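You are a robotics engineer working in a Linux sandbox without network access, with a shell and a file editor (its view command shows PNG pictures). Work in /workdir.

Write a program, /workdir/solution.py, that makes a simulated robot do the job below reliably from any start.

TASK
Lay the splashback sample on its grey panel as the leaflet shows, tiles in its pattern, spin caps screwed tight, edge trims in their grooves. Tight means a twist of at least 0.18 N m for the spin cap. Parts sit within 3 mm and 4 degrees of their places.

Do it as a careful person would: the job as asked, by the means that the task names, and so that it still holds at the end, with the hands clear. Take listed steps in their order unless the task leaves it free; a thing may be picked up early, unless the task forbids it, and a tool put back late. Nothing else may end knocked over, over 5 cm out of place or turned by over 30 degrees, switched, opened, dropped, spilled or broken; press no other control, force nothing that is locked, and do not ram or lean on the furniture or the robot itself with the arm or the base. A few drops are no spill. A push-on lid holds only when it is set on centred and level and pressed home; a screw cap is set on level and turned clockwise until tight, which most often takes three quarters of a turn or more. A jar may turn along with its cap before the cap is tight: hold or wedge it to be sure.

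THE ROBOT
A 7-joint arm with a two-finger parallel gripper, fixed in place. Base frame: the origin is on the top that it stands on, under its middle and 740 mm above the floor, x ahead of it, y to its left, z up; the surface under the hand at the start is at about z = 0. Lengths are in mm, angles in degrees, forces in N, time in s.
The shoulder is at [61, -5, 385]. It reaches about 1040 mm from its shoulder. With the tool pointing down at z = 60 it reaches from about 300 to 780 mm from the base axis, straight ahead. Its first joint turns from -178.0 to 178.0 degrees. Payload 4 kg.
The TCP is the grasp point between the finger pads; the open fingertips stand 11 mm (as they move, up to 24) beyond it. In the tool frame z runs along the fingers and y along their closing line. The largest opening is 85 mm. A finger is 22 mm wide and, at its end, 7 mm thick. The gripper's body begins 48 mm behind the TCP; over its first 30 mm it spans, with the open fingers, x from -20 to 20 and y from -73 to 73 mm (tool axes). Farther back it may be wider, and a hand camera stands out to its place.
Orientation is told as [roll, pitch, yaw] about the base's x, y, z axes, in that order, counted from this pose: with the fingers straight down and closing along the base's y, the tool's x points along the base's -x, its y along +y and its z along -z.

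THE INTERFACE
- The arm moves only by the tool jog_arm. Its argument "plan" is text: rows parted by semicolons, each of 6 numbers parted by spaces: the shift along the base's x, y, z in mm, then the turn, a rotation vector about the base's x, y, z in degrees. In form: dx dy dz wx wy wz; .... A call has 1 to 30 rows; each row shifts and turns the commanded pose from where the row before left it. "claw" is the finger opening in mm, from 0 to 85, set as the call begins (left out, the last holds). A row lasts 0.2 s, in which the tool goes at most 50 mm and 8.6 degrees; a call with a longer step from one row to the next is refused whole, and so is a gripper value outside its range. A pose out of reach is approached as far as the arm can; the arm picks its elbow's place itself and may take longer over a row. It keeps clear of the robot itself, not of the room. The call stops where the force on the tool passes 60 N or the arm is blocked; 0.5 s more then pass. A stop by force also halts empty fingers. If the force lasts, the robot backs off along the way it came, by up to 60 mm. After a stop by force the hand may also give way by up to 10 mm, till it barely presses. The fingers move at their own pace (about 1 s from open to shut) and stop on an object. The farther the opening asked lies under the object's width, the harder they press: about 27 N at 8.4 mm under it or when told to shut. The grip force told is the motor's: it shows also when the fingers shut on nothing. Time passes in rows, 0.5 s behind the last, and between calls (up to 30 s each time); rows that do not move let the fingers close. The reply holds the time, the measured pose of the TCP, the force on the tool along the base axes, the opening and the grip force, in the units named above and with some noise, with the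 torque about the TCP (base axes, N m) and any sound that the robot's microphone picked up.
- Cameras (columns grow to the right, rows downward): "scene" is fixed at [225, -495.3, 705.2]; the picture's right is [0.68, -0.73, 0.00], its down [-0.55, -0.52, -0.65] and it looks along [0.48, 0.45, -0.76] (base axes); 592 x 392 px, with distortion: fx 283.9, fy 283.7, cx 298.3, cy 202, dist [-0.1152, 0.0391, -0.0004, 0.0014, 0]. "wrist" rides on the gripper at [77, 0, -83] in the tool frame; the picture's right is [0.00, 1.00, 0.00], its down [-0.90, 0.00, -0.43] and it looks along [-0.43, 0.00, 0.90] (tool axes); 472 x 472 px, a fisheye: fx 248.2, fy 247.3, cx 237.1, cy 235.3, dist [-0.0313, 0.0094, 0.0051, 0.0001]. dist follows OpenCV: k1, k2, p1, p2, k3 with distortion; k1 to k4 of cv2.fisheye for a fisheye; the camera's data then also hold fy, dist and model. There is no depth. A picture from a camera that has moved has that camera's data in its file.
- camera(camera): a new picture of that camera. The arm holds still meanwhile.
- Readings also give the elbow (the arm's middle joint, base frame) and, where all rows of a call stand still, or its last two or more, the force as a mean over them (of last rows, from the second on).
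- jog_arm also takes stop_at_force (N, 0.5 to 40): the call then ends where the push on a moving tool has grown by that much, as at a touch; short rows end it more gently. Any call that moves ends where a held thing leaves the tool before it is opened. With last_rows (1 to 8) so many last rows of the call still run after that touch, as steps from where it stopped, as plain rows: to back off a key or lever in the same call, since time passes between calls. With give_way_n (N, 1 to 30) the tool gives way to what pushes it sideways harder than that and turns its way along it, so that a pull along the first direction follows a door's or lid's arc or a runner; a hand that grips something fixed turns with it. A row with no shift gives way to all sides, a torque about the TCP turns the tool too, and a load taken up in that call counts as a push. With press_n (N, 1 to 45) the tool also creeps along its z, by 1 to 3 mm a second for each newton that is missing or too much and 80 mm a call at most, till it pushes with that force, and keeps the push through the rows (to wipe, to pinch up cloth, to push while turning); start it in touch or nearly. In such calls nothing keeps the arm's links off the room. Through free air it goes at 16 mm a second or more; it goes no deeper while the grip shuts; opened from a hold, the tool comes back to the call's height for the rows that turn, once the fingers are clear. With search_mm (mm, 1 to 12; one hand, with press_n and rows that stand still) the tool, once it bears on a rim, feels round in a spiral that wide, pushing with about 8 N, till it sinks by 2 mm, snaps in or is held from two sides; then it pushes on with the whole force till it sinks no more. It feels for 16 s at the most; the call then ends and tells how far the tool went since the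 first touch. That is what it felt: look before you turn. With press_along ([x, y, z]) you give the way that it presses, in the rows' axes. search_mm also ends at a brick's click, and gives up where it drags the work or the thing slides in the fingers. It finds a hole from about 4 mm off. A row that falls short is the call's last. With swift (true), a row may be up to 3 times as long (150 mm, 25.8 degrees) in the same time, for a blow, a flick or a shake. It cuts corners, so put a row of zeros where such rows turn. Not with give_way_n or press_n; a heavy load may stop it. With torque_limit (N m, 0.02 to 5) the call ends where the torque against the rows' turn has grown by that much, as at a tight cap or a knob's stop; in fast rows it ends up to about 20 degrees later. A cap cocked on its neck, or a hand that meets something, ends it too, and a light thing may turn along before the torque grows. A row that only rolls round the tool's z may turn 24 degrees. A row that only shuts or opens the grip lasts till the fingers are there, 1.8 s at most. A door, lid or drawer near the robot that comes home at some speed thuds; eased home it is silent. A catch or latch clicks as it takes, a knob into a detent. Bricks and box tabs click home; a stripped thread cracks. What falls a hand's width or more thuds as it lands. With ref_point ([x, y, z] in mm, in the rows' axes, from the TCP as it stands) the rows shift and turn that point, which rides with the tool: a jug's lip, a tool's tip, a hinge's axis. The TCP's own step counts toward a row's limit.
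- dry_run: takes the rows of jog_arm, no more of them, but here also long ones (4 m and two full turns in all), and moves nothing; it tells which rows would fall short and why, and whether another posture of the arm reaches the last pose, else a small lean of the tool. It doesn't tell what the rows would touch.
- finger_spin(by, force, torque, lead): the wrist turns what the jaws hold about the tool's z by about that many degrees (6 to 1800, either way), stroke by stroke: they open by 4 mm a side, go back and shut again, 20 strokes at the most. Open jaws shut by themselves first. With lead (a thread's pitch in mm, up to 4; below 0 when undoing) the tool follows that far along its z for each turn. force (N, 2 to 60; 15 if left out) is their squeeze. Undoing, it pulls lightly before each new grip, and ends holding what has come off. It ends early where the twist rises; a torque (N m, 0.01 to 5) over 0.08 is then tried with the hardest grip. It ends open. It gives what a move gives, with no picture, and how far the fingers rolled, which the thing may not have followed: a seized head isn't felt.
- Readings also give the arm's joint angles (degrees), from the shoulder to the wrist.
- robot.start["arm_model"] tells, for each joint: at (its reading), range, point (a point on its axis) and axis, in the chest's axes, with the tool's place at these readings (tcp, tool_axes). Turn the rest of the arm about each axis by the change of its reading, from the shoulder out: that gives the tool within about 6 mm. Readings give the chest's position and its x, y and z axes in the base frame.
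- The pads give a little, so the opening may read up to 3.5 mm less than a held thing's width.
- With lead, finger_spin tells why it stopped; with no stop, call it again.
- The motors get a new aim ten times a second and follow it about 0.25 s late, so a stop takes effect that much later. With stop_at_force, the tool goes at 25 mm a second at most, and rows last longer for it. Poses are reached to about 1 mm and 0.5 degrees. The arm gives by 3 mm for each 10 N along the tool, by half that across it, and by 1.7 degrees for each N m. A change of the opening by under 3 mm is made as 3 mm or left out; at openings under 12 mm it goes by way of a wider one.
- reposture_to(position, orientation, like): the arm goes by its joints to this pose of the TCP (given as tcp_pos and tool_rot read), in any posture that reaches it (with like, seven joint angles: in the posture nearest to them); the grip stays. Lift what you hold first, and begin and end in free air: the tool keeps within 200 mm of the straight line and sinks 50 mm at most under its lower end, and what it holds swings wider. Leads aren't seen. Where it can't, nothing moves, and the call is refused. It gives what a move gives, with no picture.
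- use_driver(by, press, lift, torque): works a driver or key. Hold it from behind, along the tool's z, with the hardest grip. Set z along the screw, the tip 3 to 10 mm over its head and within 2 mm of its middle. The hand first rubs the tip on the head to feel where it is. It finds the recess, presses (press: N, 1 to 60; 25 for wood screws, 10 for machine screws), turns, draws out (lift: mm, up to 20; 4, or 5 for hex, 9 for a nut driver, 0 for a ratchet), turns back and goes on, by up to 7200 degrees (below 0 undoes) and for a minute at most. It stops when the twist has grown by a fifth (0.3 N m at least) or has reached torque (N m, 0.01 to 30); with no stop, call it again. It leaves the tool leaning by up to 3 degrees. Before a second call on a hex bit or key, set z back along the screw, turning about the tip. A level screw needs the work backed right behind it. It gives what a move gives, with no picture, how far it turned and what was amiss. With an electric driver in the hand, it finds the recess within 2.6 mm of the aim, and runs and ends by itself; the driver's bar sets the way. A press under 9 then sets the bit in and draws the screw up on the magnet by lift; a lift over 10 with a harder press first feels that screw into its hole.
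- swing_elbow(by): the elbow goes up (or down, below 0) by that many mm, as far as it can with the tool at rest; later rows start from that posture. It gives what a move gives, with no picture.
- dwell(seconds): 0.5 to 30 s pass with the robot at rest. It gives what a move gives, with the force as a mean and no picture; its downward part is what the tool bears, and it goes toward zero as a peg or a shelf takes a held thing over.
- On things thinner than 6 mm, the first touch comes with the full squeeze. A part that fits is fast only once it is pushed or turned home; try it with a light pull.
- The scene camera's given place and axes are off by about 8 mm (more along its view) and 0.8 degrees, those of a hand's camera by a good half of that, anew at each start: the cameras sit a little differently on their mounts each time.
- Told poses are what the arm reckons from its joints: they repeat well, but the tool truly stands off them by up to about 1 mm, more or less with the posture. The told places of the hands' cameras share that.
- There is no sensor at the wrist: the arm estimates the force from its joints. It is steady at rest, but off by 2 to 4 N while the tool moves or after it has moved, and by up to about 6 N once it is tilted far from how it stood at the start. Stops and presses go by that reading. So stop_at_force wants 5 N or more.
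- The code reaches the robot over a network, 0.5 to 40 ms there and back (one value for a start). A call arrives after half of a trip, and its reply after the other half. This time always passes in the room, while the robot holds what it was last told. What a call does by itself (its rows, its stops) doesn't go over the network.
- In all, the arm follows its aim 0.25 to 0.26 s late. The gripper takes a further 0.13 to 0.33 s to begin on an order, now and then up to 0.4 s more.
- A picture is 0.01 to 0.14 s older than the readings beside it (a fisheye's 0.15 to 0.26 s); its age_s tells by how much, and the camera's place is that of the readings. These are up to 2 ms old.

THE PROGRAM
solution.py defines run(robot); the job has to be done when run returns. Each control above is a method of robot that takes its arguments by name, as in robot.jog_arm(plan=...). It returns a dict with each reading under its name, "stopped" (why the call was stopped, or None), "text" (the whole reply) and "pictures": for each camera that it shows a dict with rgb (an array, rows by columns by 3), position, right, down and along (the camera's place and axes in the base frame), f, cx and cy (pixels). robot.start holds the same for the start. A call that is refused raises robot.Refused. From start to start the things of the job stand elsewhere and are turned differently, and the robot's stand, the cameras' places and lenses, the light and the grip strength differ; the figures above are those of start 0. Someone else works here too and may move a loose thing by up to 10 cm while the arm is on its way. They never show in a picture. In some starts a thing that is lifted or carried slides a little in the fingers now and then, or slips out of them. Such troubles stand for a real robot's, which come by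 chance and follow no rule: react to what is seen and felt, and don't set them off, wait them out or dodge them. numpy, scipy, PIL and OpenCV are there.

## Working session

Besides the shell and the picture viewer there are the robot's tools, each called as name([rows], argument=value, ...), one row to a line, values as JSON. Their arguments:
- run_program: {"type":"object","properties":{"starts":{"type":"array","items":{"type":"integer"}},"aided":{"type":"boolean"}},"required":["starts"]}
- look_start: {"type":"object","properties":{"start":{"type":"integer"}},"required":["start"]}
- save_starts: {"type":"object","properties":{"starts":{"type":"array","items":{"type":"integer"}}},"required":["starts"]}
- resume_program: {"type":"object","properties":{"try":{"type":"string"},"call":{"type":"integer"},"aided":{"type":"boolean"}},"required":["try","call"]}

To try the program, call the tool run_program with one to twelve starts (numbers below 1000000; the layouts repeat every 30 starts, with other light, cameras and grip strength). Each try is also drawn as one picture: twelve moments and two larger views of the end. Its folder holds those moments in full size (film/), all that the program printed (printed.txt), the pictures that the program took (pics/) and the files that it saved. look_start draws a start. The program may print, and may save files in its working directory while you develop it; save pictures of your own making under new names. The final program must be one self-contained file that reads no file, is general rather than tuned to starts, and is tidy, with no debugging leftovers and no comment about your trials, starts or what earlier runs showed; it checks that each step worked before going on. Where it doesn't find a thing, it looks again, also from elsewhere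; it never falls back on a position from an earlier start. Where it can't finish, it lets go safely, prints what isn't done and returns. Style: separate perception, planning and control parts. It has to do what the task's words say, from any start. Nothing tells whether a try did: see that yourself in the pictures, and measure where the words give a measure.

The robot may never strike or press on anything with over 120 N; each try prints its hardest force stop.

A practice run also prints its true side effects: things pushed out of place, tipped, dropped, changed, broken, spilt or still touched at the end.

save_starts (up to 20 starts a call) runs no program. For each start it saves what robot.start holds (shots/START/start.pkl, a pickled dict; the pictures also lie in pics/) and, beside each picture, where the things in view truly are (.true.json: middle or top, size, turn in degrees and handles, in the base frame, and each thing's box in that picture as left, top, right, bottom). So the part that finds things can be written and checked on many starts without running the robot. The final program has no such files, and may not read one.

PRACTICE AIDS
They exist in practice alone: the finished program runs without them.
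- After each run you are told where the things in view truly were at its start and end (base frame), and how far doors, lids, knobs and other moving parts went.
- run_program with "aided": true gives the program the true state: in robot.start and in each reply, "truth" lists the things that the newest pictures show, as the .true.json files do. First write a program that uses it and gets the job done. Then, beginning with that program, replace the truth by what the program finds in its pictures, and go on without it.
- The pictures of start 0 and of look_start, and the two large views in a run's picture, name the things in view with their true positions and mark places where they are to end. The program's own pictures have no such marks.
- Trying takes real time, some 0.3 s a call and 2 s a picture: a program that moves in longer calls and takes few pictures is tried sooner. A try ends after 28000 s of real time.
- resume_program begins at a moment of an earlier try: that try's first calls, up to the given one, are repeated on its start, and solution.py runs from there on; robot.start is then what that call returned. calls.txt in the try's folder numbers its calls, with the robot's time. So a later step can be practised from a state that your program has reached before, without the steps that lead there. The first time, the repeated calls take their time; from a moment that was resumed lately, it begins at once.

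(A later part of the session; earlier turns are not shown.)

run_program(starts=[158,159,170,171,174,175,176,177,178,151,155,162], aided=true)

```text
start 158: the program ran to its end; ended at 886 s after 508 calls; force stops 0; side effects: none; picture: runs/018_start158/film.png
truly, at the start (base frame, mm): cement backer panel middle [301.0, -55.0, 12.0], turned -132.0 degrees; green splashback tile middle [548.0, 309.0, 14.0], turned -13.0 degrees; cream splashback tile middle [386.0, 263.0, 5.0], turned 18.0 degrees; blue splashback tile middle [441.0, 142.0, 14.0], turned -45.0 degrees; cream splashback tile middle [547.0, 161.0, 14.0], turned -51.0 degrees; blue splashback tile middle [521.0, 62.0, 14.0], turned -45.0 degrees; green splashback tile middle [629.0, 215.0, 14.0], turned 156.0 degrees; blue splashback tile middle [601.0, -18.0, 14.0], turned -45.0 degrees; green splashback tile middle [718.0, 99.0, 14.0], turned -45.0 degrees; cream splashback tile middle [660.0, 41.0, 14.0], turned -45.0 degrees; spacer post middle [125.0, -162.0, 10.0], turned -67.0 degrees; spacer post middle [158.0, -360.0, 31.0], turned -8.0 degrees; spacer post middle [239.0, -426.0, 31.0], turned 128.0 degrees; spacer post middle [217.0, -312.0, 31.0], turned 113.0 degrees; short edge trim middle [34.0, -359.0, 23.0], turned -45.0 degrees; short edge trim middle [137.0, -397.0, 23.0], turned -45.0 degrees
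truly, at the end (base frame, mm): cement backer panel middle [301.0, -55.0, 12.0], turned -132.0 degrees; green splashback tile middle [548.0, 309.0, 14.0], turned -13.0 degrees; cream splashback tile middle [386.0, 263.0, 5.0], turned 18.0 degrees; blue splashback tile middle [441.0, 142.0, 14.0], turned -45.0 degrees; cream splashback tile middle [547.0, 161.0, 14.0], turned -51.0 degrees; blue splashback tile middle [521.0, 62.0, 14.0], turned -45.0 degrees; green splashback tile middle [629.0, 215.0, 14.0], turned 156.0 degrees; blue splashback tile middle [601.0, -18.0, 14.0], turned -45.0 degrees; green splashback tile middle [718.0, 99.0, 14.0], turned -45.0 degrees; cream splashback tile middle [660.0, 41.0, 14.0], turned -45.0 degrees; spacer post middle [131.0, -164.0, 10.0], turned -105.0 degrees; spacer post middle [287.0, -112.0, 40.0], turned 48.0 degrees; spacer post middle [316.0, 1.0, 40.0], turned 49.0 degrees; spacer post middle [356.0, -35.0, 40.0], turned -132.0 degrees; short edge trim middle [34.0, -359.0, 23.0], turned -45.0 degrees; short edge trim middle [137.0, -397.0, 23.0], turned -45.0 degrees
far left post: the part slipped out of the fingers
near right post: there is no clear way
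near right post: there is no clear way
near right post: there is no clear way
near right post: there is no clear way
near right post: there is no clear way
near right post: there is no clear way
near right post: there is no clear way
near right post: there is no clear way
near right post: there is no clear way
near right post: there is no clear way
Giving up too many tries
Not done: near right post, middle centre tile, middle left tile, middle right tile, far centre tile, far left tile, far right tile, near centre tile, near left tile, near right tile, far left cap, far right cap, near left cap, near right cap, long trim, left trim, right trim.

start 159: the program ran to its end; ended at 3408 s after 1542 calls; force stops 0; side effects: none; picture: runs/018_start159/film.png
truly, at the start (base frame, mm): cement backer panel middle [376.0, 40.0, 12.0], turned -34.0 degrees; green splashback tile middle [-26.0, 334.0, 10.0], turned -54.0 degrees; cream splashback tile middle [118.0, 252.0, 14.0], turned 45.0 degrees; blue splashback tile middle [177.0, 194.0, 14.0], turned 45.0 degrees; cream splashback tile middle [198.0, 332.0, 14.0], turned 45.0 degrees; blue splashback tile middle [257.0, 274.0, 14.0], turned 45.0 degrees; green splashback tile middle [99.0, 380.0, 14.0], turned -165.0 degrees; blue splashback tile middle [337.0, 353.0, 14.0], turned 45.0 degrees; green splashback tile middle [201.0, 486.0, 14.0], turned -49.0 degrees; cream splashback tile middle [278.0, 412.0, 14.0], turned 45.0 degrees; spacer post middle [540.0, -170.0, 31.0], turned 12.0 degrees; spacer post middle [671.0, -87.0, 31.0], turned -127.0 degrees; spacer post middle [620.0, -188.0, 31.0], turned 35.0 degrees; spacer post middle [735.0, 60.0, 25.0], turned -122.0 degrees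; short edge trim middle [666.0, -207.0, 23.0], turned 45.0 degrees; short edge trim middle [704.0, -103.0, 23.0], turned 45.0 degrees
truly, at the end (base frame, mm): cement backer panel middle [375.0, 40.0, 12.0], turned -34.0 degrees; green splashback tile middle [258.0, 52.0, 29.0], turned 147.0 degrees; cream splashback tile middle [345.0, -6.0, 29.0], turned -33.0 degrees; blue splashback tile middle [430.0, -63.0, 29.0], turned -34.0 degrees; cream splashback tile middle [288.0, 97.0, 29.0], turned -34.0 degrees; blue splashback tile middle [374.0, 40.0, 29.0], turned -34.0 degrees; green splashback tile middle [404.0, 85.0, 29.0], turned 146.0 degrees; blue splashback tile middle [319.0, 141.0, 29.0], turned -34.0 degrees; green splashback tile middle [462.0, -18.0, 29.0], turned -34.0 degrees; cream splashback tile middle [490.0, 26.0, 29.0], turned -34.0 degrees; spacer post middle [432.0, 33.0, 40.0], turned 56.0 degrees; spacer post middle [346.0, 91.0, 40.0], turned -124.0 degrees; spacer post middle [317.0, 46.0, 40.0], turned 146.0 degrees; spacer post middle [403.0, -11.0, 40.0], turned -34.0 degrees; short edge trim middle [666.0, -207.0, 23.0], turned 45.0 degrees; short edge trim middle [704.0, -103.0, 23.0], turned 45.0 degrees
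near right post: the post cannot be put down as it is held
long trim: the fingers did not shut on the long trim
Giving up too many tries
Not done: long trim, left trim, right trim.

start 170: the program ran to its end; ended at 2307 s after 1055 calls; force stops 0; side effects: none; picture: runs/018_start170/film.png
truly, at the start (base frame, mm): cement backer panel middle [335.0, 165.0, 12.0], turned -90.0 degrees; green splashback tile middle [213.0, 577.0, 14.0], turned 10.0 degrees; cream splashback tile middle [271.0, 509.0, 14.0], turned 5.0 degrees; blue splashback tile middle [227.0, 420.0, 14.0], turned 5.0 degrees; cream splashback tile middle [384.0, 518.0, 14.0], turned 5.0 degrees; blue splashback tile middle [391.0, 435.0, 14.0], turned 5.0 degrees; green splashback tile middle [377.0, 601.0, 14.0], turned 5.0 degrees; blue splashback tile middle [503.0, 445.0, 14.0], turned 5.0 degrees; green splashback tile middle [490.0, 610.0, 14.0], turned 5.0 degrees; cream splashback tile middle [496.0, 527.0, 14.0], turned 5.0 degrees; spacer post middle [165.0, -74.0, 10.0], turned 105.0 degrees; spacer post middle [305.0, -132.0, 31.0], turned -171.0 degrees; spacer post middle [384.0, -129.0, 31.0], turned -72.0 degrees; spacer post middle [402.0, -65.0, 31.0], turned 117.0 degrees; short edge trim middle [252.0, -187.0, 15.0], turned -7.0 degrees; short edge trim middle [425.0, -171.0, 23.0], turned 0.0 degrees
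truly, at the end (base frame, mm): cement backer panel middle [335.0, 165.0, 12.0], turned -90.0 degrees; green splashback tile middle [471.0, 213.0, 5.0], turned 87.0 degrees; cream splashback tile middle [335.0, 269.0, 29.0], turned -90.0 degrees; blue splashback tile middle [335.0, 165.0, 29.0], turned -90.0 degrees; cream splashback tile middle [390.0, 61.0, 29.0], turned -90.0 degrees; blue splashback tile middle [389.0, 268.0, 29.0], turned -90.0 degrees; green splashback tile middle [336.0, 60.0, 29.0], turned -90.0 degrees; blue splashback tile middle [503.0, 445.0, 14.0], turned 5.0 degrees; green splashback tile middle [388.0, 165.0, 29.0], turned -90.0 degrees; cream splashback tile middle [282.0, 165.0, 29.0], turned 90.0 degrees; spacer post middle [308.0, 113.0, 40.0], turned 89.0 degrees; spacer post middle [309.0, 217.0, 40.0], turned -90.0 degrees; spacer post middle [362.0, 216.0, 40.0], turned 0.0 degrees; spacer post middle [362.0, 113.0, 40.0], turned -179.0 degrees; short edge trim middle [252.0, -187.0, 15.0], turned -7.0 degrees; short edge trim middle [425.0, -171.0, 23.0], turned 0.0 degrees
middle right tile: the part slipped out of the fingers
middle right tile: the fingers did not shut on the tile
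Giving up too many tries
Not done: near left tile, near right tile, far left cap, far right cap, near left cap, near right cap, long trim, left trim, right trim.

start 171: the program ran to its end; ended at 1877 s after 1060 calls; force stops 0; side effects: none; picture: runs/018_start171/film.png
truly, at the start (base frame, mm): cement backer panel middle [308.0, 176.0, 12.0], turned -85.0 degrees; green splashback tile middle [262.0, 578.0, 14.0], turned 0.0 degrees; cream splashback tile middle [262.0, 495.0, 14.0], turned 0.0 degrees; blue splashback tile middle [262.0, 412.0, 14.0], turned 0.0 degrees; cream splashback tile middle [375.0, 495.0, 14.0], turned 0.0 degrees; blue splashback tile middle [375.0, 412.0, 14.0], turned 0.0 degrees; green splashback tile middle [390.0, 617.0, 13.0], turned 141.0 degrees; blue splashback tile middle [488.0, 412.0, 14.0], turned 0.0 degrees; green splashback tile middle [554.0, 595.0, 11.0], turned -83.0 degrees; cream splashback tile middle [488.0, 495.0, 14.0], turned 0.0 degrees; spacer post middle [250.0, -76.0, 31.0], turned 46.0 degrees; spacer post middle [384.0, -98.0, 31.0], turned 10.0 degrees; spacer post middle [376.0, -17.0, 10.0], turned -53.0 degrees; spacer post middle [586.0, -104.0, 10.0], turned 34.0 degrees; short edge trim middle [443.0, -236.0, 15.0], turned 4.0 degrees; short edge trim middle [425.0, -171.0, 23.0], turned 0.0 degrees
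truly, at the end (base frame, mm): cement backer panel middle [308.0, 176.0, 12.0], turned -85.0 degrees; green splashback tile middle [317.0, 72.0, 29.0], turned -85.0 degrees; cream splashback tile middle [299.0, 279.0, 29.0], turned -85.0 degrees; blue splashback tile middle [308.0, 175.0, 29.0], turned -85.0 degrees; cream splashback tile middle [371.0, 76.0, 29.0], turned -85.0 degrees; blue splashback tile middle [353.0, 284.0, 29.0], turned -85.0 degrees; green splashback tile middle [362.0, 181.0, 29.0], turned 95.0 degrees; blue splashback tile middle [488.0, 412.0, 14.0], turned 0.0 degrees; green splashback tile middle [575.0, 523.0, 5.0], turned -82.0 degrees; cream splashback tile middle [254.0, 170.0, 29.0], turned 95.0 degrees; spacer post middle [340.0, 126.0, 40.0], turned 95.0 degrees; spacer post middle [330.0, 230.0, 40.0], turned 95.0 degrees; spacer post middle [277.0, 225.0, 40.0], turned 95.0 degrees; spacer post middle [286.0, 121.0, 40.0], turned 5.0 degrees; short edge trim middle [443.0, -236.0, 15.0], turned 4.0 degrees; short edge trim middle [425.0, -171.0, 23.0], turned 0.0 degrees
Giving up too many tries
Not done: near left tile, near right tile, far left cap, far right cap, near left cap, near right cap, long trim, left trim, right trim.

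start 174: the program ran to its end; ended at 1832 s after 1209 calls; force stops 0; side effects: splash cap is still touched; picture: runs/018_start174/film.png
truly, at the start (base frame, mm): cement backer panel middle [383.0, 64.0, 12.0], turned -49.0 degrees; green splashback tile middle [17.0, 255.0, 12.0], turned -140.0 degrees; cream splashback tile middle [-8.0, 361.0, 5.0], turned -141.0 degrees; blue splashback tile middle [177.0, 194.0, 14.0], turned 45.0 degrees; cream splashback tile middle [183.0, 333.0, 14.0], turned -129.0 degrees; blue splashback tile middle [257.0, 274.0, 14.0], turned 45.0 degrees; green splashback tile middle [139.0, 391.0, 14.0], turned 45.0 degrees; blue splashback tile middle [337.0, 353.0, 14.0], turned 45.0 degrees; green splashback tile middle [245.0, 516.0, 14.0], turned 47.0 degrees; cream splashback tile middle [278.0, 412.0, 14.0], turned 45.0 degrees; spacer post middle [572.0, -193.0, 31.0], turned -51.0 degrees; spacer post middle [634.0, -142.0, 31.0], turned -51.0 degrees; spacer post middle [635.0, -207.0, 31.0], turned 80.0 degrees; spacer post middle [724.0, -36.0, 31.0], turned 173.0 degrees; short edge trim middle [741.0, -140.0, 15.0], turned 39.0 degrees; short edge trim middle [733.0, -120.0, 23.0], turned 39.0 degrees
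truly, at the end (base frame, mm): cement backer panel middle [383.0, 63.0, 12.0], turned -49.0 degrees; green splashback tile middle [273.0, 106.0, 29.0], turned 131.0 degrees; blue splashback tile middle [409.0, -50.0, 29.0], turned -49.0 degrees; cream splashback tile middle [491.0, 21.0, 29.0], turned 132.0 degrees; blue splashback tile middle [356.0, 177.0, 29.0], turned -49.0 degrees; green splashback tile middle [423.0, 99.0, 29.0], turned -49.0 degrees; blue splashback tile middle [382.0, 64.0, 29.0], turned -49.0 degrees; green splashback tile middle [450.0, -15.0, 29.0], turned -49.0 degrees; short edge trim middle [741.0, -140.0, 15.0], turned 39.0 degrees; short edge trim middle [733.0, -120.0, 23.0], turned 39.0 degrees; long edge trim middle [753.0, -223.0, 23.0], turned 39.0 degrees; spin cap middle [369.0, 120.0, 46.0], turned 86.0 degrees; spin cap middle [860.0, -40.0, 13.0], turned 132.0 degrees; spin cap middle [437.0, 42.0, 46.0], turned -90.0 degrees; spin cap middle [231.0, 394.0, 105.0], turned -165.0 degrees; tile board middle [198.0, 332.0, 5.0], turned -45.0 degrees
middle left tile: the part slipped out of the fingers
far centre tile: the part slipped out of the fingers
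far centre tile: the part slipped out of the fingers
far right tile: the tile is no longer where it was
far right tile: the part slipped out of the fingers
near left cap: the cap does not catch on the thread: it is upside down
near left cap: there is no clear way
near left cap: there is no clear way
near left cap: there is no clear way
near left cap: there is no clear way
near left cap: there is no clear way
near left cap: there is no clear way
near left cap: there is no clear way
near left cap: there is no clear way
near left cap: there is no clear way
near left cap: there is no clear way
near left cap: there is no clear way
near left cap: there is no clear way
near left cap: there is no clear way
near left cap: there is no clear way
near left cap: there is no clear way
near left cap: there is no clear way
near left cap: there is no clear way
Giving up too many tries
letting go: there is no clear way
letting go: there is no clear way
letting go: there is no clear way
Not done: near left cap, near right cap, long trim, left trim, right trim.

start 175: the program ran to its end; ended at 3143 s after 1549 calls; force stops 0; side effects: none; picture: runs/018_start175/film.png
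truly, at the start (base frame, mm): cement backer panel middle [295.0, 175.0, 12.0], turned -93.0 degrees; green splashback tile middle [72.0, 490.0, 5.0], turned -95.0 degrees; cream splashback tile middle [212.0, 495.0, 14.0], turned 0.0 degrees; blue splashback tile middle [212.0, 412.0, 14.0], turned 0.0 degrees; cream splashback tile middle [325.0, 495.0, 14.0], turned 0.0 degrees; blue splashback tile middle [325.0, 412.0, 14.0], turned 0.0 degrees; green splashback tile middle [325.0, 578.0, 14.0], turned 0.0 degrees; blue splashback tile middle [438.0, 412.0, 14.0], turned 0.0 degrees; green splashback tile middle [448.0, 623.0, 12.0], turned 64.0 degrees; cream splashback tile middle [438.0, 495.0, 14.0], turned 0.0 degrees; spacer post middle [205.0, -125.0, 31.0], turned -90.0 degrees; spacer post middle [416.0, -52.0, 31.0], turned -169.0 degrees; spacer post middle [433.0, -114.0, 31.0], turned 174.0 degrees; spacer post middle [537.0, -198.0, 10.0], turned -156.0 degrees; short edge trim middle [211.0, -178.0, 15.0], turned -16.0 degrees; short edge trim middle [375.0, -171.0, 23.0], turned 0.0 degrees
truly, at the end (base frame, mm): cement backer panel middle [296.0, 174.0, 12.0], turned -93.0 degrees; green splashback tile middle [349.0, 171.0, 29.0], turned -93.0 degrees; cream splashback tile middle [302.0, 278.0, 29.0], turned -93.0 degrees; blue splashback tile middle [355.0, 274.0, 29.0], turned -93.0 degrees; cream splashback tile middle [344.0, 67.0, 29.0], turned 87.0 degrees; blue splashback tile middle [296.0, 174.0, 29.0], turned -93.0 degrees; green splashback tile middle [290.0, 71.0, 29.0], turned -93.0 degrees; blue splashback tile middle [237.0, 75.0, 29.0], turned -93.0 degrees; green splashback tile middle [248.0, 281.0, 29.0], turned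 -93.0 degrees; cream splashback tile middle [242.0, 178.0, 29.0], turned -93.0 degrees; spacer post middle [272.0, 228.0, 40.0], turned -3.0 degrees; spacer post middle [326.0, 224.0, 40.0], turned -93.0 degrees; spacer post middle [320.0, 121.0, 40.0], turned -93.0 degrees; spacer post middle [266.0, 125.0, 40.0], turned -93.0 degrees; short edge trim middle [211.0, -178.0, 15.0], turned -16.0 degrees; short edge trim middle [375.0, -171.0, 23.0], turned 0.0 degrees
far centre tile: the part slipped out of the fingers
near right cap: the cap cannot be taken as planned
long trim: there is no clear way
long trim: there is no clear way
long trim: there is no clear way
long trim: there is no clear way
long trim: there is no clear way
long trim: there is no clear way
long trim: there is no clear way
long trim: there is no clear way
long trim: there is no clear way
Giving up too many tries
Not done: long trim, left trim, right trim.

start 176: the program ran to its end; ended at 1218 s after 735 calls; force stops 0; side effects: none; picture: runs/018_start176/film.png
truly, at the start (base frame, mm): cement backer panel middle [360.0, 43.0, 12.0], turned -43.0 degrees; green splashback tile middle [28.0, 298.0, 14.0], turned 120.0 degrees; cream splashback tile middle [118.0, 252.0, 14.0], turned 45.0 degrees; blue splashback tile middle [177.0, 194.0, 14.0], turned 45.0 degrees; cream splashback tile middle [198.0, 332.0, 14.0], turned 45.0 degrees; blue splashback tile middle [262.0, 291.0, 14.0], turned -119.0 degrees; green splashback tile middle [93.0, 392.0, 14.0], turned -96.0 degrees; blue splashback tile middle [373.0, 398.0, 14.0], turned 52.0 degrees; green splashback tile middle [173.0, 474.0, 14.0], turned -32.0 degrees; cream splashback tile middle [278.0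, 412.0, 14.0], turned 45.0 degrees; spacer post middle [564.0, -198.0, 31.0], turned -49.0 degrees; spacer post middle [600.0, -5.0, 10.0], turned 51.0 degrees; spacer post middle [762.0, 8.0, 31.0], turned 58.0 degrees; spacer post middle [823.0, -98.0, 31.0], turned -18.0 degrees; short edge trim middle [677.0, -223.0, 23.0], turned 41.0 degrees; short edge trim middle [723.0, -123.0, 23.0], turned 41.0 degrees
truly, at the end (base frame, mm): cement backer panel middle [360.0, 43.0, 12.0], turned -43.0 degrees; green splashback tile middle [248.0, 74.0, 29.0], turned -43.0 degrees; cream splashback tile middle [324.0, 3.0, 29.0], turned -43.0 degrees; blue splashback tile middle [322.0, 152.0, 29.0], turned -43.0 degrees; cream splashback tile middle [284.0, 114.0, 29.0], turned -43.0 degrees; blue splashback tile middle [360.0, 42.0, 29.0], turned -43.0 degrees; green splashback tile middle [397.0, 82.0, 29.0], turned 137.0 degrees; blue splashback tile middle [404.0, 437.0, 5.0], turned 50.0 degrees; green splashback tile middle [436.0, -28.0, 29.0], turned -43.0 degrees; cream splashback tile middle [472.0, 11.0, 29.0], turned -43.0 degrees; spacer post middle [341.0, 98.0, 40.0], turned -43.0 degrees; spacer post middle [416.0, 27.0, 40.0], turned 47.0 degrees; spacer post middle [304.0, 58.0, 40.0], turned 137.0 degrees; short edge trim middle [677.0, -223.0, 23.0], turned 41.0 degrees; short edge trim middle [723.0, -123.0, 23.0], turned 41.0 degrees; long edge trim middle [564.0, -311.0, 6.0], turned 130.0 degrees
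near left tile: the part slipped out of the fingers
near right tile: no tile was found that can be taken
near right tile: no tile was found that can be taken
near right tile: no tile was found that can be taken
near right tile: no tile was found that can be taken
near right tile: no tile was found that can be taken
near right tile: no tile was found that can be taken
near right tile: no tile was found that can be taken
near right tile: no tile was found that can be taken
near right tile: no tile was found that can be taken
Giving up too many tries
Not done: near right tile, far left cap, far right cap, near left cap, near right cap, long trim, left trim, right trim.

start 177: the program ran to its end; ended at 2837 s after 1688 calls; force stops 0; side effects: none; picture: runs/018_start177/film.png
truly, at the start (base frame, mm): cement backer panel middle [332.0, 169.0, 12.0], turned -45.0 degrees; green splashback tile middle [-98.0, 405.0, 10.0], turned -9.0 degrees; cream splashback tile middle [47.0, 323.0, 14.0], turned 45.0 degrees; blue splashback tile middle [106.0, 264.0, 14.0], turned 45.0 degrees; cream splashback tile middle [127.0, 403.0, 14.0], turned 45.0 degrees; blue splashback tile middle [186.0, 344.0, 14.0], turned 45.0 degrees; green splashback tile middle [32.0, 442.0, 14.0], turned 102.0 degrees; blue splashback tile middle [266.0, 424.0, 14.0], turned 45.0 degrees; green splashback tile middle [114.0, 570.0, 12.0], turned 149.0 degrees; cream splashback tile middle [207.0, 483.0, 14.0], turned 45.0 degrees; spacer post middle [463.0, -126.0, 31.0], turned -126.0 degrees; spacer post middle [621.0, 80.0, 31.0], turned -86.0 degrees; spacer post middle [733.0, -19.0, 31.0], turned -48.0 degrees; spacer post middle [595.0, -15.0, 31.0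], turned 7.0 degrees; short edge trim middle [611.0, -128.0, 23.0], turned 44.0 degrees; short edge trim middle [650.0, -25.0, 23.0], turned 44.0 degrees
truly, at the end (base frame, mm): cement backer panel middle [333.0, 169.0, 12.0], turned -45.0 degrees; green splashback tile middle [221.0, 202.0, 29.0], turned -44.0 degrees; cream splashback tile middle [295.0, 130.0, 29.0], turned -44.0 degrees; blue splashback tile middle [368.0, 58.0, 29.0], turned -45.0 degrees; cream splashback tile middle [259.0, 242.0, 29.0], turned -45.0 degrees; blue splashback tile middle [333.0, 169.0, 29.0], turned -45.0 degrees; green splashback tile middle [406.0, 96.0, 29.0], turned -45.0 degrees; blue splashback tile middle [297.0, 280.0, 29.0], turned -45.0 degrees; green splashback tile middle [371.0, 207.0, 29.0], turned 135.0 degrees; cream splashback tile middle [445.0, 134.0, 29.0], turned -45.0 degrees; spacer post middle [389.0, 152.0, 40.0], turned -135.0 degrees; spacer post middle [351.0, 113.0, 40.0], turned -44.0 degrees; spacer post middle [315.0, 224.0, 40.0], turned 45.0 degrees; short edge trim middle [446.0, 56.0, 32.0], turned 45.0 degrees; short edge trim middle [218.0, 281.0, 32.0], turned 45.0 degrees; long edge trim middle [393.0, 231.0, 32.0], turned 135.0 degrees
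far left post: the post is no longer where it was
long trim: the long trim does not go in
long trim: the long trim does not go in
long trim: there is no clear way
long trim: there is no clear way
long trim: there is no clear way
long trim: there is no clear way
long trim: there is no clear way
long trim: there is no clear way
long trim: there is no clear way
long trim: there is no clear way
long trim: there is no clear way
long trim: there is no clear way
The sample is laid.

start 178: the program ran to its end; ended at 2708 s after 1430 calls; force stops 0; side effects: none; picture: runs/018_start178/film.png
truly, at the start (base frame, mm): cement backer panel middle [335.0, 115.0, 12.0], turned -90.0 degrees; green splashback tile middle [185.0, 534.0, 11.0], turned -1.0 degrees; cream splashback tile middle [225.0, 431.0, 14.0], turned 178.0 degrees; blue splashback tile middle [249.0, 339.0, 14.0], turned 10.0 degrees; cream splashback tile middle [375.0, 445.0, 14.0], turned 0.0 degrees; blue splashback tile middle [375.0, 362.0, 14.0], turned 0.0 degrees; green splashback tile middle [328.0, 571.0, 13.0], turned 105.0 degrees; blue splashback tile middle [488.0, 362.0, 14.0], turned 0.0 degrees; green splashback tile middle [490.0, 564.0, 13.0], turned 134.0 degrees; cream splashback tile middle [488.0, 445.0, 14.0], turned 0.0 degrees; spacer post middle [174.0, -36.0, 22.0], turned -12.0 degrees; spacer post middle [324.0, -89.0, 10.0], turned 153.0 degrees; spacer post middle [235.0, -225.0, 31.0], turned -180.0 degrees; spacer post middle [443.0, -116.0, 10.0], turned -24.0 degrees; short edge trim middle [290.0, -292.0, 23.0], turned -13.0 degrees; short edge trim middle [397.0, -269.0, 23.0], turned -13.0 degrees
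truly, at the end (base frame, mm): cement backer panel middle [336.0, 115.0, 12.0], turned -90.0 degrees; green splashback tile middle [336.0, 11.0, 29.0], turned -90.0 degrees; cream splashback tile middle [336.0, 218.0, 29.0], turned 90.0 degrees; blue splashback tile middle [390.0, 219.0, 29.0], turned -90.0 degrees; cream splashback tile middle [390.0, 11.0, 29.0], turned -90.0 degrees; blue splashback tile middle [336.0, 115.0, 29.0], turned -90.0 degrees; green splashback tile middle [389.0, 115.0, 29.0], turned 90.0 degrees; blue splashback tile middle [282.0, 11.0, 29.0], turned -90.0 degrees; green splashback tile middle [282.0, 219.0, 29.0], turned 90.0 degrees; cream splashback tile middle [282.0, 115.0, 29.0], turned -90.0 degrees; spacer post middle [363.0, 63.0, 40.0], turned 0.0 degrees; spacer post middle [309.0, 63.0, 40.0], turned 180.0 degrees; short edge trim middle [334.0, 275.0, 32.0], turned 0.0 degrees; short edge trim middle [335.0, -45.0, 32.0], turned 0.0 degrees; long edge trim middle [421.0, 115.0, 32.0], turned 90.0 degrees; spin cap middle [309.0, 63.0, 46.0], turned 85.0 degrees
far centre tile: the fingers did not shut on the tile
The sample is laid.

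start 151: the program ran to its end; ended at 2905 s after 1499 calls; force stops 0; side effects: none; picture: runs/018_start151/film.png
truly, at the start (base frame, mm): cement backer panel middle [259.0, 126.0, 12.0], turned -90.0 degrees; green splashback tile middle [208.0, 592.0, 11.0], turned 76.0 degrees; cream splashback tile middle [212.0, 445.0, 14.0], turned 0.0 degrees; blue splashback tile middle [212.0, 362.0, 14.0], turned 0.0 degrees; cream splashback tile middle [325.0, 445.0, 14.0], turned 0.0 degrees; blue splashback tile middle [325.0, 362.0, 14.0], turned 0.0 degrees; green splashback tile middle [325.0, 528.0, 14.0], turned 0.0 degrees; blue splashback tile middle [438.0, 362.0, 14.0], turned 0.0 degrees; green splashback tile middle [444.0, 548.0, 14.0], turned 114.0 degrees; cream splashback tile middle [438.0, 445.0, 14.0], turned 0.0 degrees; spacer post middle [43.0, -148.0, 22.0], turned -1.0 degrees; spacer post middle [345.0, -141.0, 31.0], turned -98.0 degrees; spacer post middle [496.0, -159.0, 31.0], turned -98.0 degrees; spacer post middle [451.0, -184.0, 31.0], turned -87.0 degrees; short edge trim middle [220.0, -246.0, 21.0], turned -7.0 degrees; short edge trim middle [483.0, -251.0, 15.0], turned -171.0 degrees
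truly, at the end (base frame, mm): cement backer panel middle [259.0, 126.0, 12.0], turned -90.0 degrees; green splashback tile middle [205.0, 230.0, 29.0], turned -90.0 degrees; cream splashback tile middle [259.0, 229.0, 29.0], turned -90.0 degrees; blue splashback tile middle [313.0, 229.0, 29.0], turned -90.0 degrees; cream splashback tile middle [312.0, 21.0, 29.0], turned 90.0 degrees; blue splashback tile middle [259.0, 126.0, 29.0], turned 90.0 degrees; green splashback tile middle [313.0, 125.0, 29.0], turned -90.0 degrees; blue splashback tile middle [204.0, 22.0, 29.0], turned -90.0 degrees; green splashback tile middle [259.0, 22.0, 29.0], turned -90.0 degrees; cream splashback tile middle [205.0, 126.0, 29.0], turned -90.0 degrees; spacer post middle [232.0, 74.0, 40.0], turned 90.0 degrees; spacer post middle [286.0, 74.0, 40.0], turned -90.0 degrees; spacer post middle [232.0, 178.0, 40.0], turned 90.0 degrees; spacer post middle [286.0, 178.0, 40.0], turned 90.0 degrees; short edge trim middle [220.0, -246.0, 21.0], turned -7.0 degrees; short edge trim middle [483.0, -251.0, 15.0], turned -171.0 degrees
middle right tile: there is no clear way
near centre tile: the part slipped out of the fingers
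near right tile: the part slipped out of the fingers
long trim: there is no clear way
long trim: there is no clear way
long trim: there is no clear way
long trim: there is no clear way
long trim: there is no clear way
long trim: there is no clear way
long trim: there is no clear way
long trim: there is no clear way
Giving up too many tries
Not done: long trim, left trim, right trim.

start 155: the program ran to its end; ended at 2232 s after 1274 calls; force stops 0; side effects: none; picture: runs/018_start155/film.png
truly, at the start (base frame, mm): cement backer panel middle [368.0, 175.0, 12.0], turned -89.0 degrees; green splashback tile middle [110.0, 576.0, 5.0], turned -59.0 degrees; cream splashback tile middle [271.0, 497.0, 14.0], turned 1.0 degrees; blue splashback tile middle [272.0, 414.0, 14.0], turned 1.0 degrees; cream splashback tile middle [384.0, 498.0, 14.0], turned 1.0 degrees; blue splashback tile middle [385.0, 415.0, 14.0], turned 1.0 degrees; green splashback tile middle [316.0, 591.0, 14.0], turned -78.0 degrees; blue splashback tile middle [498.0, 417.0, 14.0], turned 1.0 degrees; green splashback tile middle [496.0, 583.0, 14.0], turned 1.0 degrees; cream splashback tile middle [497.0, 500.0, 14.0], turned 1.0 degrees; spacer post middle [191.0, 35.0, 22.0], turned -104.0 degrees; spacer post middle [404.0, -219.0, 31.0], turned -149.0 degrees; spacer post middle [353.0, -128.0, 31.0], turned -145.0 degrees; spacer post middle [364.0, -61.0, 31.0], turned -140.0 degrees; short edge trim middle [539.0, -150.0, 12.0], turned 89.0 degrees; short edge trim middle [411.0, -175.0, 23.0], turned 1.0 degrees
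truly, at the end (base frame, mm): cement backer panel middle [368.0, 175.0, 12.0], turned -89.0 degrees; green splashback tile middle [421.0, 176.0, 29.0], turned -89.0 degrees; cream splashback tile middle [367.0, 279.0, 29.0], turned -90.0 degrees; blue splashback tile middle [418.0, 280.0, 29.0], turned -88.0 degrees; cream splashback tile middle [420.0, 72.0, 29.0], turned -91.0 degrees; blue splashback tile middle [367.0, 175.0, 29.0], turned -89.0 degrees; green splashback tile middle [369.0, 72.0, 29.0], turned -89.0 degrees; blue splashback tile middle [315.0, 71.0, 29.0], turned -90.0 degrees; green splashback tile middle [312.0, 279.0, 29.0], turned -90.0 degrees; cream splashback tile middle [314.0, 175.0, 29.0], turned -90.0 degrees; spacer post middle [341.0, 123.0, 40.0], turned -179.0 degrees; spacer post middle [395.0, 124.0, 40.0], turned -89.0 degrees; short edge trim middle [364.0, 336.0, 32.0], turned -179.0 degrees; short edge trim middle [369.0, 15.0, 32.0], turned 1.0 degrees; long edge trim middle [453.0, 176.0, 32.0], turned 91.0 degrees; spin cap middle [342.0, 123.0, 46.0], turned 39.0 degrees
far left post: the post is no longer where it was
middle left tile: the part slipped out of the fingers
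The sample is laid.

start 162: the program ran to its end; ended at 2693 s after 1471 calls; force stops 0; side effects: none; picture: runs/018_start162/film.png
truly, at the start (base frame, mm): cement backer panel middle [314.0, 72.0, 12.0], turned -92.0 degrees; green splashback tile middle [250.0, 560.0, 10.0], turned 125.0 degrees; cream splashback tile middle [257.0, 399.0, 14.0], turned 2.0 degrees; blue splashback tile middle [259.0, 316.0, 14.0], turned 2.0 degrees; cream splashback tile middle [370.0, 403.0, 14.0], turned 2.0 degrees; blue splashback tile middle [372.0, 320.0, 14.0], turned 2.0 degrees; green splashback tile middle [367.0, 486.0, 14.0], turned 2.0 degrees; blue splashback tile middle [485.0, 323.0, 14.0], turned 2.0 degrees; green splashback tile middle [493.0, 513.0, 14.0], turned -158.0 degrees; cream splashback tile middle [483.0, 406.0, 14.0], turned 2.0 degrees; spacer post middle [263.0, -232.0, 31.0], turned -90.0 degrees; spacer post middle [476.0, -187.0, 31.0], turned -63.0 degrees; spacer post middle [394.0, -127.0, 21.0], turned 0.0 degrees; spacer post middle [487.0, -331.0, 31.0], turned 161.0 degrees; short edge trim middle [333.0, -324.0, 23.0], turned 0.0 degrees; short edge trim middle [577.0, -278.0, 6.0], turned -93.0 degrees
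truly, at the end (base frame, mm): cement backer panel middle [314.0, 72.0, 12.0], turned -92.0 degrees; green splashback tile middle [368.0, 70.0, 29.0], turned -92.0 degrees; cream splashback tile middle [318.0, 175.0, 29.0], turned -92.0 degrees; blue splashback tile middle [373.0, 173.0, 29.0], turned -92.0 degrees; cream splashback tile middle [364.0, -34.0, 29.0], turned -92.0 degrees; blue splashback tile middle [315.0, 72.0, 29.0], turned 89.0 degrees; green splashback tile middle [311.0, -32.0, 29.0], turned 87.0 degrees; blue splashback tile middle [256.0, -30.0, 29.0], turned -92.0 degrees; cream splashback tile middle [261.0, 73.0, 29.0], turned -92.0 degrees; spacer post middle [289.0, 124.0, 40.0], turned -2.0 degrees; spacer post middle [343.0, 122.0, 40.0], turned -2.0 degrees; spacer post middle [286.0, 21.0, 40.0], turned 88.0 degrees; spacer post middle [340.0, 19.0, 40.0], turned -92.0 degrees; short edge trim middle [308.0, -88.0, 32.0], turned 178.0 degrees; short edge trim middle [319.0, 232.0, 32.0], turned -2.0 degrees; long edge trim middle [400.0, 68.0, 32.0], turned 88.0 degrees
far right tile: the part slipped out of the fingers
left trim: the part slipped out of the fingers
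right trim: there is no clear way
The sample is laid.
```

```bash
cd /workdir && cat tr.sh; for s in 158 159 170 171 174 175 176 177 178 151 155 162; do echo "== $s: $(grep -c REFUSED runs/018_start$s/trace.txt) refused"; grep REFUSED runs/018_start$s/trace.txt | cut -c1-330 | sort | uniq -c | sort -rn | head -3; done
```

```text
#!/bin/bash
# tr.sh run start : the trace without moves
grep -h "^#\|REFUSED\|Error" /workdir/runs/$1_start$2/trace.txt | grep -v "${3:-^# sight\|^# panel\|^# truth}" | cut -c3-${4:-170}
== 158: 10 refused
      7    REFUSED reposture_to [ 102. -148.   82.] [ -73.   56.   18.  124.  -25.   47. -120.] it found no way there; nothing moved
      1    REFUSED reposture_to [ 102. -149.   82.] [ -73.   56.   18.  124.  -25.   47. -120.] it found no way there; nothing moved
      1    REFUSED reposture_to [ 101. -149.   82.] [ -86.   55.   -0.  123.   -8.   43. -139.] it found no way there; nothing moved
== 159: 0 refused
== 170: 0 refused
== 171: 1 refused
      1    REFUSED reposture_to [ 92. 327. 110.] [  67.   39.  -24.  128. -134.  -21.  -10.] it found no way there; nothing moved
== 174: 60 refused
      5    REFUSED reposture_to [235. 387.  91.] [  49.   46.    0.  130. -117.   26.   -9.] it found no way there; nothing moved
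      5    REFUSED reposture_to [234. 387.  91.] [  49.   46.   -0.  130. -118.   26.   -8.] it found no way there; nothing moved
      5    REFUSED reposture_to [206. 391.  91.] [ 49.  47.  -0. 120. -71.  30. -27.] it found no way there; nothing moved
== 175: 0 refused
== 176: 2 refused
      1    REFUSED reposture_to [ 430. -229.  109.] [-27.  40.  -1. 127. -64.  -9. -25.] it found no way there; nothing moved
      1    REFUSED reposture_to [ 375. -203.   96.] [-31.  39.  -0. 131. -82.  -2. -12.] it found no way there; nothing moved
== 177: 33 refused
      5    REFUSED reposture_to [509.  19. 210.] [38. 58. -0. 99. 61. 79. 21.] it found no way there; nothing moved
      5    REFUSED reposture_to [ 457. -211.  210.] [ 12.  53.   0. 128.  94.  69.  -2.] it found no way there; nothing moved
      4    REFUSED reposture_to [ 457. -211.  210.] [ 12.  53.  -0. 128.  94.  69.  -2.] it found no way there; nothing moved
== 178: 0 refused
== 151: 4 refused
      1    REFUSED reposture_to [377. 147. 148.] [  10.   33.  -28.  135. -100.  -23.   -3.] it found no way there; nothing moved
      1    REFUSED reposture_to [338.  43. 140.] [ -13.   32.  -28.  136. -134.  -21.   34.] it found no way there; nothing moved
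      1    REFUSED reposture_to [332.  75. 148.] [  -7.   31.  -29.  136. -138.  -22.   31.] it found no way there; nothing moved
== 155: 0 refused
== 162: 4 refused
      1    REFUSED reposture_to [400. 422. 156.] [ 74.  49.  -0. 108. -98. -45.  33.] it found no way there; nothing moved
      1    REFUSED reposture_to [375. 347. 182.] [ 75.  41.  -0. 123. -91. -44.  22.] it found no way there; nothing moved
      1    REFUSED reposture_to [325. 397. 156.] [ 70.  50. -20. 115. -95. -61.  22.] it found no way there; nothing moved
```

```bash
cd /workdir && grep -n -B14 -m1 "no clear way" runs/018_start158/trace.txt | cut -c1-220; echo; grep -n -A25 -m1 "no clear way" runs/018_start158/trace.txt | cut -c1-220
```

```text
191-   pic 47
192-# RESULT near left post 0.52 [-0.08  0.45  0.    0.    0.    0.7 ] [316.28   1.7   40.5 ] T[316.0, 1.0, 40.0] y49 t0
193-# ===== near left post 196
194-# ===== near right post 196
195-   197 repo 341.1 [333.8, -65.1, 107.4] [0.2, 0.1, 47.0] F [2.5, 0.9, -0.5] M 0.16 g 85.2 0.0 [-12, 35, 2, 138, -6, 8, -113]   
196-   198 repo 343.5 [235.7, -228.7, 107.2] [0.2, 0.1, 0.0] F [1.1, -0.4, 0.5] M 0.17 g 85.2 0.0 [-52, 35, 1, 136, -5, 8, -122]   
197-   pic 48
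198-   201 repo 359.3 [209.4, -268.4, 67.6] [0.2, 0.1, -90.2] F [0.4, 0.2, 0.7] M 0.08 g 85.2 0.0 [-62, 43, -1, 133, 6, 3, 145]   
199-   pic 49
200-# examined post True 0.71 [ 131.26 -164.51   10.39] 99.33 T[131.0, -164.0, 10.0] y-105 t99
201-   204 jog_ 362.5 [209.4, -268.5, 67.6] [0.2, 0.1, -89.8] F [0.3, 0.4, 0.9] M 0.0 g 0.0 25.6  {'claw': 0.0}   
202-   205 repo 363.5 [209.5, -268.6, 79.0] [0.2, 0.0, -89.8] F [0.8, -0.3, -0.3] M 0.06 g 0.0 25.6 [-62, 41, -1, 133, 6, 5, 145]   
203-   206 repo 378.6 [121.2, -177.3, 85.3] [30.0, 29.8, -44.4] F [0.8, 0.1, 2.8] M 0.32 g 0.0 25.2 [-81, 54, 3, 118, -12, 49, -138]   
204-   REFUSED reposture_to [ 101. -149.   82.] [ -86.   55.   -0.  123.   -8.   43. -139.] it found no way there; nothing moved
205:# TROUBLE there is no clear way

205:# TROUBLE there is no clear way
206-# ===== near right post 207
207-   208 jog_ 380.0 [121.2, -177.3, 85.3] [30.0, 29.8, -44.9] F [0.9, 0.4, 2.8] M 0.37 g 10.0 0.0  {'claw': 10.0}   
208-   209 jog_ 381.1 [121.2, -177.8, 110.3] [29.9, 29.7, -44.9] F [0.3, 1.1, 1.1] M 0.24 g 10.0 0.1    
209-   210 jog_ 382.9 [121.2, -177.4, 110.3] [30.1, 29.9, -44.8] F [0.3, 0.6, 1.5] M 0.38 g 85.2 0.1  {'claw': 85.0}   
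210-   211 repo 385.7 [159.6, -244.2, 136.7] [0.3, -0.1, -60.0] F [-0.7, -0.2, 0.8] M -0.07 g 85.2 0.0 [-46, 31, 30, 141, -53, 19, -117]   
211-   pic 50
212-   214 repo 389.2 [45.3, -269.7, 96.7] [0.2, -0.1, -120.0] F [0.7, 0.4, 1.2] M 0.3 g 85.2 0.0 [-61, 45, 45, 141, -84, 30, -121]   
213-   pic 51
214-   217 repo 394.0 [291.8, -196.3, 118.5] [3.3, 2.2, -44.8] F [-1.1, 0.1, 0.2] M 0.17 g 85.2 0.0 [-17, 39, 37, 132, -57, 30, -123]   
215-   218 repo 396.6 [415.1, 37.2, 156.5] [0.0, 0.1, 30.1] F [1.1, -0.9, 2.1] M 0.16 g 85.2 0.1 [26, 32, 27, 123, -29, 31, -127]   
216-   pic 52
217-   221 repo 399.6 [332.6, -107.6, 155.9] [-0.1, -0.1, 0.0] F [0.6, -1.0, -0.5] M 0.05 g 85.2 0.1 [3, 29, 32, 135, -38, 25, -119]   
218-   pic 53
219-   224 repo 402.3 [368.7, -15.8, 155.9] [-0.2, 0.2, 30.2] F [-0.5, -0.8, 0.4] M 0.29 g 85.2 0.0 [20, 30, 31, 132, -35, 26, -111]   
220-   pic 54
221-# ===== near right post 226
222-   227 repo 419.1 [197.1, -295.3, 107.6] [-0.2, 0.0, -59.8] F [0.9, 0.9, 0.5] M 0.18 g 85.2 0.1 [-46, 38, 26, 130, -49, 21, -126]   
223-   pic 55
224-   230 repo 423.4 [325.8, -214.8, 67.3] [0.0, -0.1, 30.3] F [-0.2, -0.6, 0.1] M 0.24 g 85.2 0.1 [-39, 44, 0, 127, -2, 9, -108]   
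225-   pic 56
226-# examined post True 0.78 [ 131.08 -164.15   10.39] 99.33 T[131.0, -164.0, 10.0] y-105 t99
227-   233 jog_ 426.7 [325.5, -215.1, 67.4] [0.0, 0.0, 30.2] F [-0.6, -0.9, 0.0] M 0.28 g 0.0 25.5  {'claw': 0.0}   
228-   234 repo 427.6 [326.5, -214.7, 79.1] [-0.1, 0.0, 30.2] F [0.5, -0.4, 0.4] M 0.16 g 0.0 25.0 [-39, 42, 1, 127, -3, 11, -108]   
229-   235 repo 429.1 [236.4, -223.5, 81.3] [12.3, 6.2, 3.3] F [1.6, -1.9, 0.1] M 0.13 g 0.0 25.6 [-52, 44, 3, 124, -8, 26, -116]   
230-   236 repo 430.6 [165.8, -204.9, 82.3] [22.3, 16.6, -22.4] F [1.3, -0.7, 0.4] M 0.22 g 0.0 26.0 [-70, 48, -1, 121, -5, 38, -132]   
```

```bash
cd /workdir && sed -n 1,60p runs/018_start158/trace.txt | grep -n "^#" | cut -c1-200; ./tr.sh 018 158 | head -70; grep -n -B6 -A3 REFUSED runs/018_start174/trace.txt | head -60 | cut -c1-200
```

```text
18:# calibrate 0.72 [ 1.87  4.03 -2.14 -0.1  -0.16  0.23] [301.45 -54.98  24.  ] -131.50
38:# survey {}
39:# ===== far left post 53
40:# plan 12.87 park 30.48 30.48 14
48:# pick post [ 125.41 -162.26   10.39] 99.34 0.72 [ 0.62 -0.63  0.    0.    0.    0.36] T[125.0, -162.0, 10.0] y-67 t99
55:# TROUBLE the part slipped out of the fingers
56:# ===== far left post 69
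calibrate 0.72 [ 1.87  4.03 -2.14 -0.1  -0.16  0.23] [301.45 -54.98  24.  ] -131.50
survey {}
===== far left post 53
plan 12.87 park 30.48 30.48 14
pick post [ 125.41 -162.26   10.39] 99.34 0.72 [ 0.62 -0.63  0.    0.    0.    0.36] T[125.0, -162.0, 10.0] y-67 t99
TROUBLE the part slipped out of the fingers
===== far left post 69
===== far left post 89
plan 1.94 slot 0.00 0.00 12.50
pick post [ 217.87 -312.58   30.5 ] 0.00 0.57 [-0.01 -0.47  0.   -0.   -0.   -0.62] T[217.0, -312.0, 31.0] y113 t0
lowered -0.53 -0.53 [ 0.16 -0.46  0.53 -0.01  0.19 -0.04]
inserted [-0.53 -0.3  -0.53  0.14  0.15  0.07] T[356.0, -35.0, 40.0] y-132 t0
RESULT far left post 0.51 [0.7  0.22 0.   0.   0.   0.06] [356.08 -34.42  40.5 ] T[356.0, -35.0, 40.0] y-132 t0
===== far left post 124
===== far right post 124
plan 3.03 slot 10.00 10.00 12.50
pick post [ 158.42 -360.79   30.5 ] 0.00 0.58 [-0.08 -0.22  0.    0.   -0.    0.83] T[158.0, -360.0, 31.0] y-8 t0
lowered -0.22 -0.22 [ 0.19 -0.06  0.22 -0.04 -0.09 -0.05]
inserted [ 0.77 -0.72 -0.08 -0.08 -0.06  0.12] T[287.0, -112.0, 40.0] y48 t0
RESULT far right post 0.54 [ 0.28 -0.02  0.    0.    0.   -0.26] [ 287.24 -112.     40.5 ] T[287.0, -112.0, 40.0] y48 t0
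===== far right post 156
===== near left post 156
plan 3.29 slot 10.00 10.00 12.50
pick post [ 239.54 -426.32   30.5 ] 0.00 0.63 [-1.72  1.31  0.    0.    0.    0.42] T[239.0, -426.0, 31.0] y128 t0
lowered -0.17 -0.17 [ 0.18  0.34  0.17 -0.05  0.01 -0.25]
inserted [ 0.52 -0.29 -0.1  -0.05  0.04  0.25] T[316.0, 1.0, 40.0] y49 t0
RESULT near left post 0.52 [-0.08  0.45  0.    0.    0.    0.7 ] [316.28   1.7   40.5 ] T[316.0, 1.0, 40.0] y49 t0
===== near left post 196
===== near right post 196
examined post True 0.71 [ 131.26 -164.51   10.39] 99.33 T[131.0, -164.0, 10.0] y-105 t99
 REFUSED reposture_to [ 101. -149.   82.] [ -86.   55.   -0.  123.   -8.   43. -139.] it found no way there; nothing moved
TROUBLE there is no clear way
===== near right post 207
===== near right post 226
examined post True 0.78 [ 131.08 -164.15   10.39] 99.33 T[131.0, -164.0, 10.0] y-105 t99
 REFUSED reposture_to [ 102. -148.   82.] [ -73.   56.   18.  124.  -25.   47. -120.] it found no way there; nothing moved
TROUBLE there is no clear way
===== near right post 238
===== near right post 257
examined post True 0.77 [ 131.02 -164.13   10.39] 99.34 T[131.0, -164.0, 10.0] y-105 t99
 REFUSED reposture_to [ 102. -148.   82.] [ -73.   56.   18.  124.  -25.   47. -120.] it found no way there; nothing moved
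TROUBLE there is no clear way
===== near right post 269
===== near right post 288
examined post True 0.79 [ 131.06 -164.08   10.39] 99.33 T[131.0, -164.0, 10.0] y-105 t99
 REFUSED reposture_to [ 102. -148.   82.] [ -73.   56.   18.  124.  -25.   47. -120.] it found no way there; nothing moved
TROUBLE there is no clear way
===== near right post 300
===== near right post 319
examined post True 0.79 [ 131.13 -164.16   10.39] 99.33 T[131.0, -164.0, 10.0] y-105 t99
 REFUSED reposture_to [ 102. -148.   82.] [ -73.   56.   18.  124.  -25.   47. -120.] it found no way there; nothing moved
TROUBLE there is no clear way
===== near right post 331
===== near right post 350
examined post True 0.78 [ 130.96 -164.17   10.39] 99.33 T[131.0, -164.0, 10.0] y-105 t99
 REFUSED reposture_to [ 101. -149.   82.] [ -73.   56.   18.  124.  -25.   47. -120.] it found no way there; nothing moved
TROUBLE there is no clear way
===== near right post 362
===== near right post 381
examined post True 0.79 [ 131.   -164.19   10.39] 99.33 T[131.0, -164.0, 10.0] y-105 t99
 REFUSED reposture_to [ 102. -148.   82.] [ -73.   56.   18.  124.  -25.   47. -120.] it found no way there; nothing moved
TROUBLE there is no clear way
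===== near right post 393
===== near right post 412
examined post True 0.75 [ 130.99 -164.14   10.39] 99.33 T[131.0, -164.0, 10.0] y-105 t99
 REFUSED reposture_to [ 102. -148.   82.] [ -73.   56.   18.  124.  -25.   47. -120.] it found no way there; nothing moved
TROUBLE there is no clear way
===== near right post 424
===== near right post 443
examined post True 0.76 [ 131.11 -164.08   10.39] 99.34 T[131.0, -164.0, 10.0] y-105 t99
1139-   1049 jog_ 1762.2 [235.1, 376.1, 82.2] [0.5, 59.8, -74.3] F [-0.8, 1.0, 5.4] M -0.13 g 49.2 0.0    
1140-   1050 jog_ 1764.8 [235.3, 376.4, 32.4] [0.5, 59.8, -74.3] F [-0.8, 2.1, 3.9] M 0.04 g 49.2 0.0  {'stop_at_force': 9.0}  
1141-   1051 jog_ 1766.3 [235.4, 376.3, 32.1] [0.3, 60.1, -74.5] F [-1.6, 2.6, 4.1] M -0.04 g 26.9 39.3  {'claw': 0.0}   
1142-   1052 jog_ 1768.4 [235.7, 376.4, 87.6] [0.3, 60.1, -74.5] F [-0.7, 1.2, 1.7] M -0.09 g 26.9 38.7    
1143-   pic 207
1144-# sight 0.45 [-3.83 -0.06  3.66 -0.01 -1.94  0.  ]
1145:   REFUSED reposture_to [234. 388.  91.] [  49.   46.    0.  130. -118.   26.   -8.] it found no way there; nothing moved
1146:   REFUSED reposture_to [276. 391.  91.] [ 42.  49.   0. 110. -55.  35. -37.] it found no way there; nothing moved
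1147:   REFUSED reposture_to [205. 392.  91.] [ 49.  47.   0. 120. -71.  30. -27.] it found no way there; nothing moved
1148-# TROUBLE there is no clear way
1149-# ===== near left cap 1057
1150-   1058 jog_ 1770.8 [235.3, 376.6, 113.8] [0.3, 60.1, -74.4] F [-1.1, 0.3, 3.7] M -0.2 g 26.9 38.6    
1151-   pic 208
1152-# sight 0.43 [-0.03 -0.05  0.06 -0.   -0.03  0.  ]
1153-   pic 209
1154-# sight 0.45 [ 0.01  0.03  0.05  0.   -0.02 -0.  ]
1155:   REFUSED reposture_to [276. 391.  91.] [ 42.  49.  -0. 110. -55.  35. -37.] it found no way there; nothing moved
1156:   REFUSED reposture_to [234. 388.  91.] [  49.   46.    0.  130. -118.   26.   -8.] it found no way there; nothing moved
1157:   REFUSED reposture_to [205. 392.  91.] [ 49.  47.   0. 120. -71.  30. -27.] it found no way there; nothing moved
1158-# TROUBLE there is no clear way
1159-# ===== near left cap 1065
1160-   1066 jog_ 1774.1 [235.3, 376.5, 113.3] [0.3, 60.1, -74.5] F [-1.2, 0.4, 3.8] M -0.16 g 26.9 38.4    
1161-   pic 210
1162-# sight 0.44 [-0.06  0.09  0.01  0.02 -0.01 -0.01]
1163-   pic 211
1164-# sight 0.43 [-0.01 -0.    0.05  0.   -0.02 -0.  ]
1165:   REFUSED reposture_to [276. 391.  91.] [ 42.  49.   0. 110. -55.  35. -37.] it found no way there; nothing moved
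1166:   REFUSED reposture_to [234. 388.  91.] [  49.   46.    0.  130. -118.   26.   -8.] it found no way there; nothing moved
1167:   REFUSED reposture_to [205. 392.  91.] [ 49.  47.   0. 120. -71.  30. -27.] it found no way there; nothing moved
1168-# TROUBLE there is no clear way
1169-# ===== near left cap 1073
1170-   1074 jog_ 1777.3 [235.3, 376.5, 113.4] [0.3, 60.1, -74.5] F [-1.2, 0.4, 3.7] M -0.17 g 26.9 39.3    
1171-   pic 212
1172-# sight 0.46 [-0.08 -0.03  0.03 -0.01  0.    0.  ]
1173-   pic 213
1174-# sight 0.45 [ 0.04 -0.05  0.06 -0.   -0.    0.  ]
1175:   REFUSED reposture_to [276. 391.  91.] [ 42.  49.  -0. 110. -55.  35. -37.] it found no way there; nothing moved
1176:   REFUSED reposture_to [234. 388.  91.] [  49.   46.   -0.  130. -118.   26.   -8.] it found no way there; nothing moved
1177:   REFUSED reposture_to [205. 392.  91.] [ 49.  47.   0. 120. -71.  30. -27.] it found no way there; nothing moved
1178-# TROUBLE there is no clear way
1179-# ===== near left cap 1081
1180-   1082 jog_ 1780.6 [235.3, 376.5, 113.3] [0.3, 60.1, -74.5] F [-1.1, 0.3, 3.8] M -0.18 g 26.9 38.6    
1181-   pic 214
1182-# sight 0.44 [-0.   -0.08  0.08 -0.01 -0.04  0.01]
1183-   pic 215
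1184-# sight 0.42 [-0.03  0.    0.08  0.   -0.03 -0.  ]
1185:   REFUSED reposture_to [276. 391.  91.] [ 42.  49.  -0. 110. -55.  35. -37.] it found no way there; nothing moved
1186:   REFUSED reposture_to [234. 387.  91.] [  49.   46.   -0.  130. -118.   26.   -8.] it found no way there; nothing moved
1187:   REFUSED reposture_to [205. 391.  91.] [ 49.  47.   0. 120. -71.  30. -27.] it found no way there; nothing moved
1188-# TROUBLE there is no clear way
1189-# ===== near left cap 1089
1190-   1090 jog_ 1783.8 [235.4, 376.5, 114.3] [0.3, 60.1, -74.5] F [-0.9, 1.0, 3.1] M -0.11 g 26.9 38.9     
1191-   pic 216
1192-# sight 0.45 [-0.07 -0.06  0.05 -0.   -0.01  0.  ]
1193-   pic 217
1194-# sight 0.44 [-0.06 -0.01  0.06 -0.   -0.02  0.  ]
1195:   REFUSED reposture_to [276. 391.  91.] [ 42.  49.  -0. 110. -55.  35. -38.] it found no way there; nothing moved
1196:   REFUSED reposture_to [234. 387.  91.] [  49.   46.   -0.  130. -118.   26.   -8.] it found no way there; nothing moved
1197:   REFUSED reposture_to [205. 391.  91.] [ 49.  47.  -0. 120. -71.  30. -27.] it found no way there; nothing moved
1198-# TROUBLE there is no clear way
```

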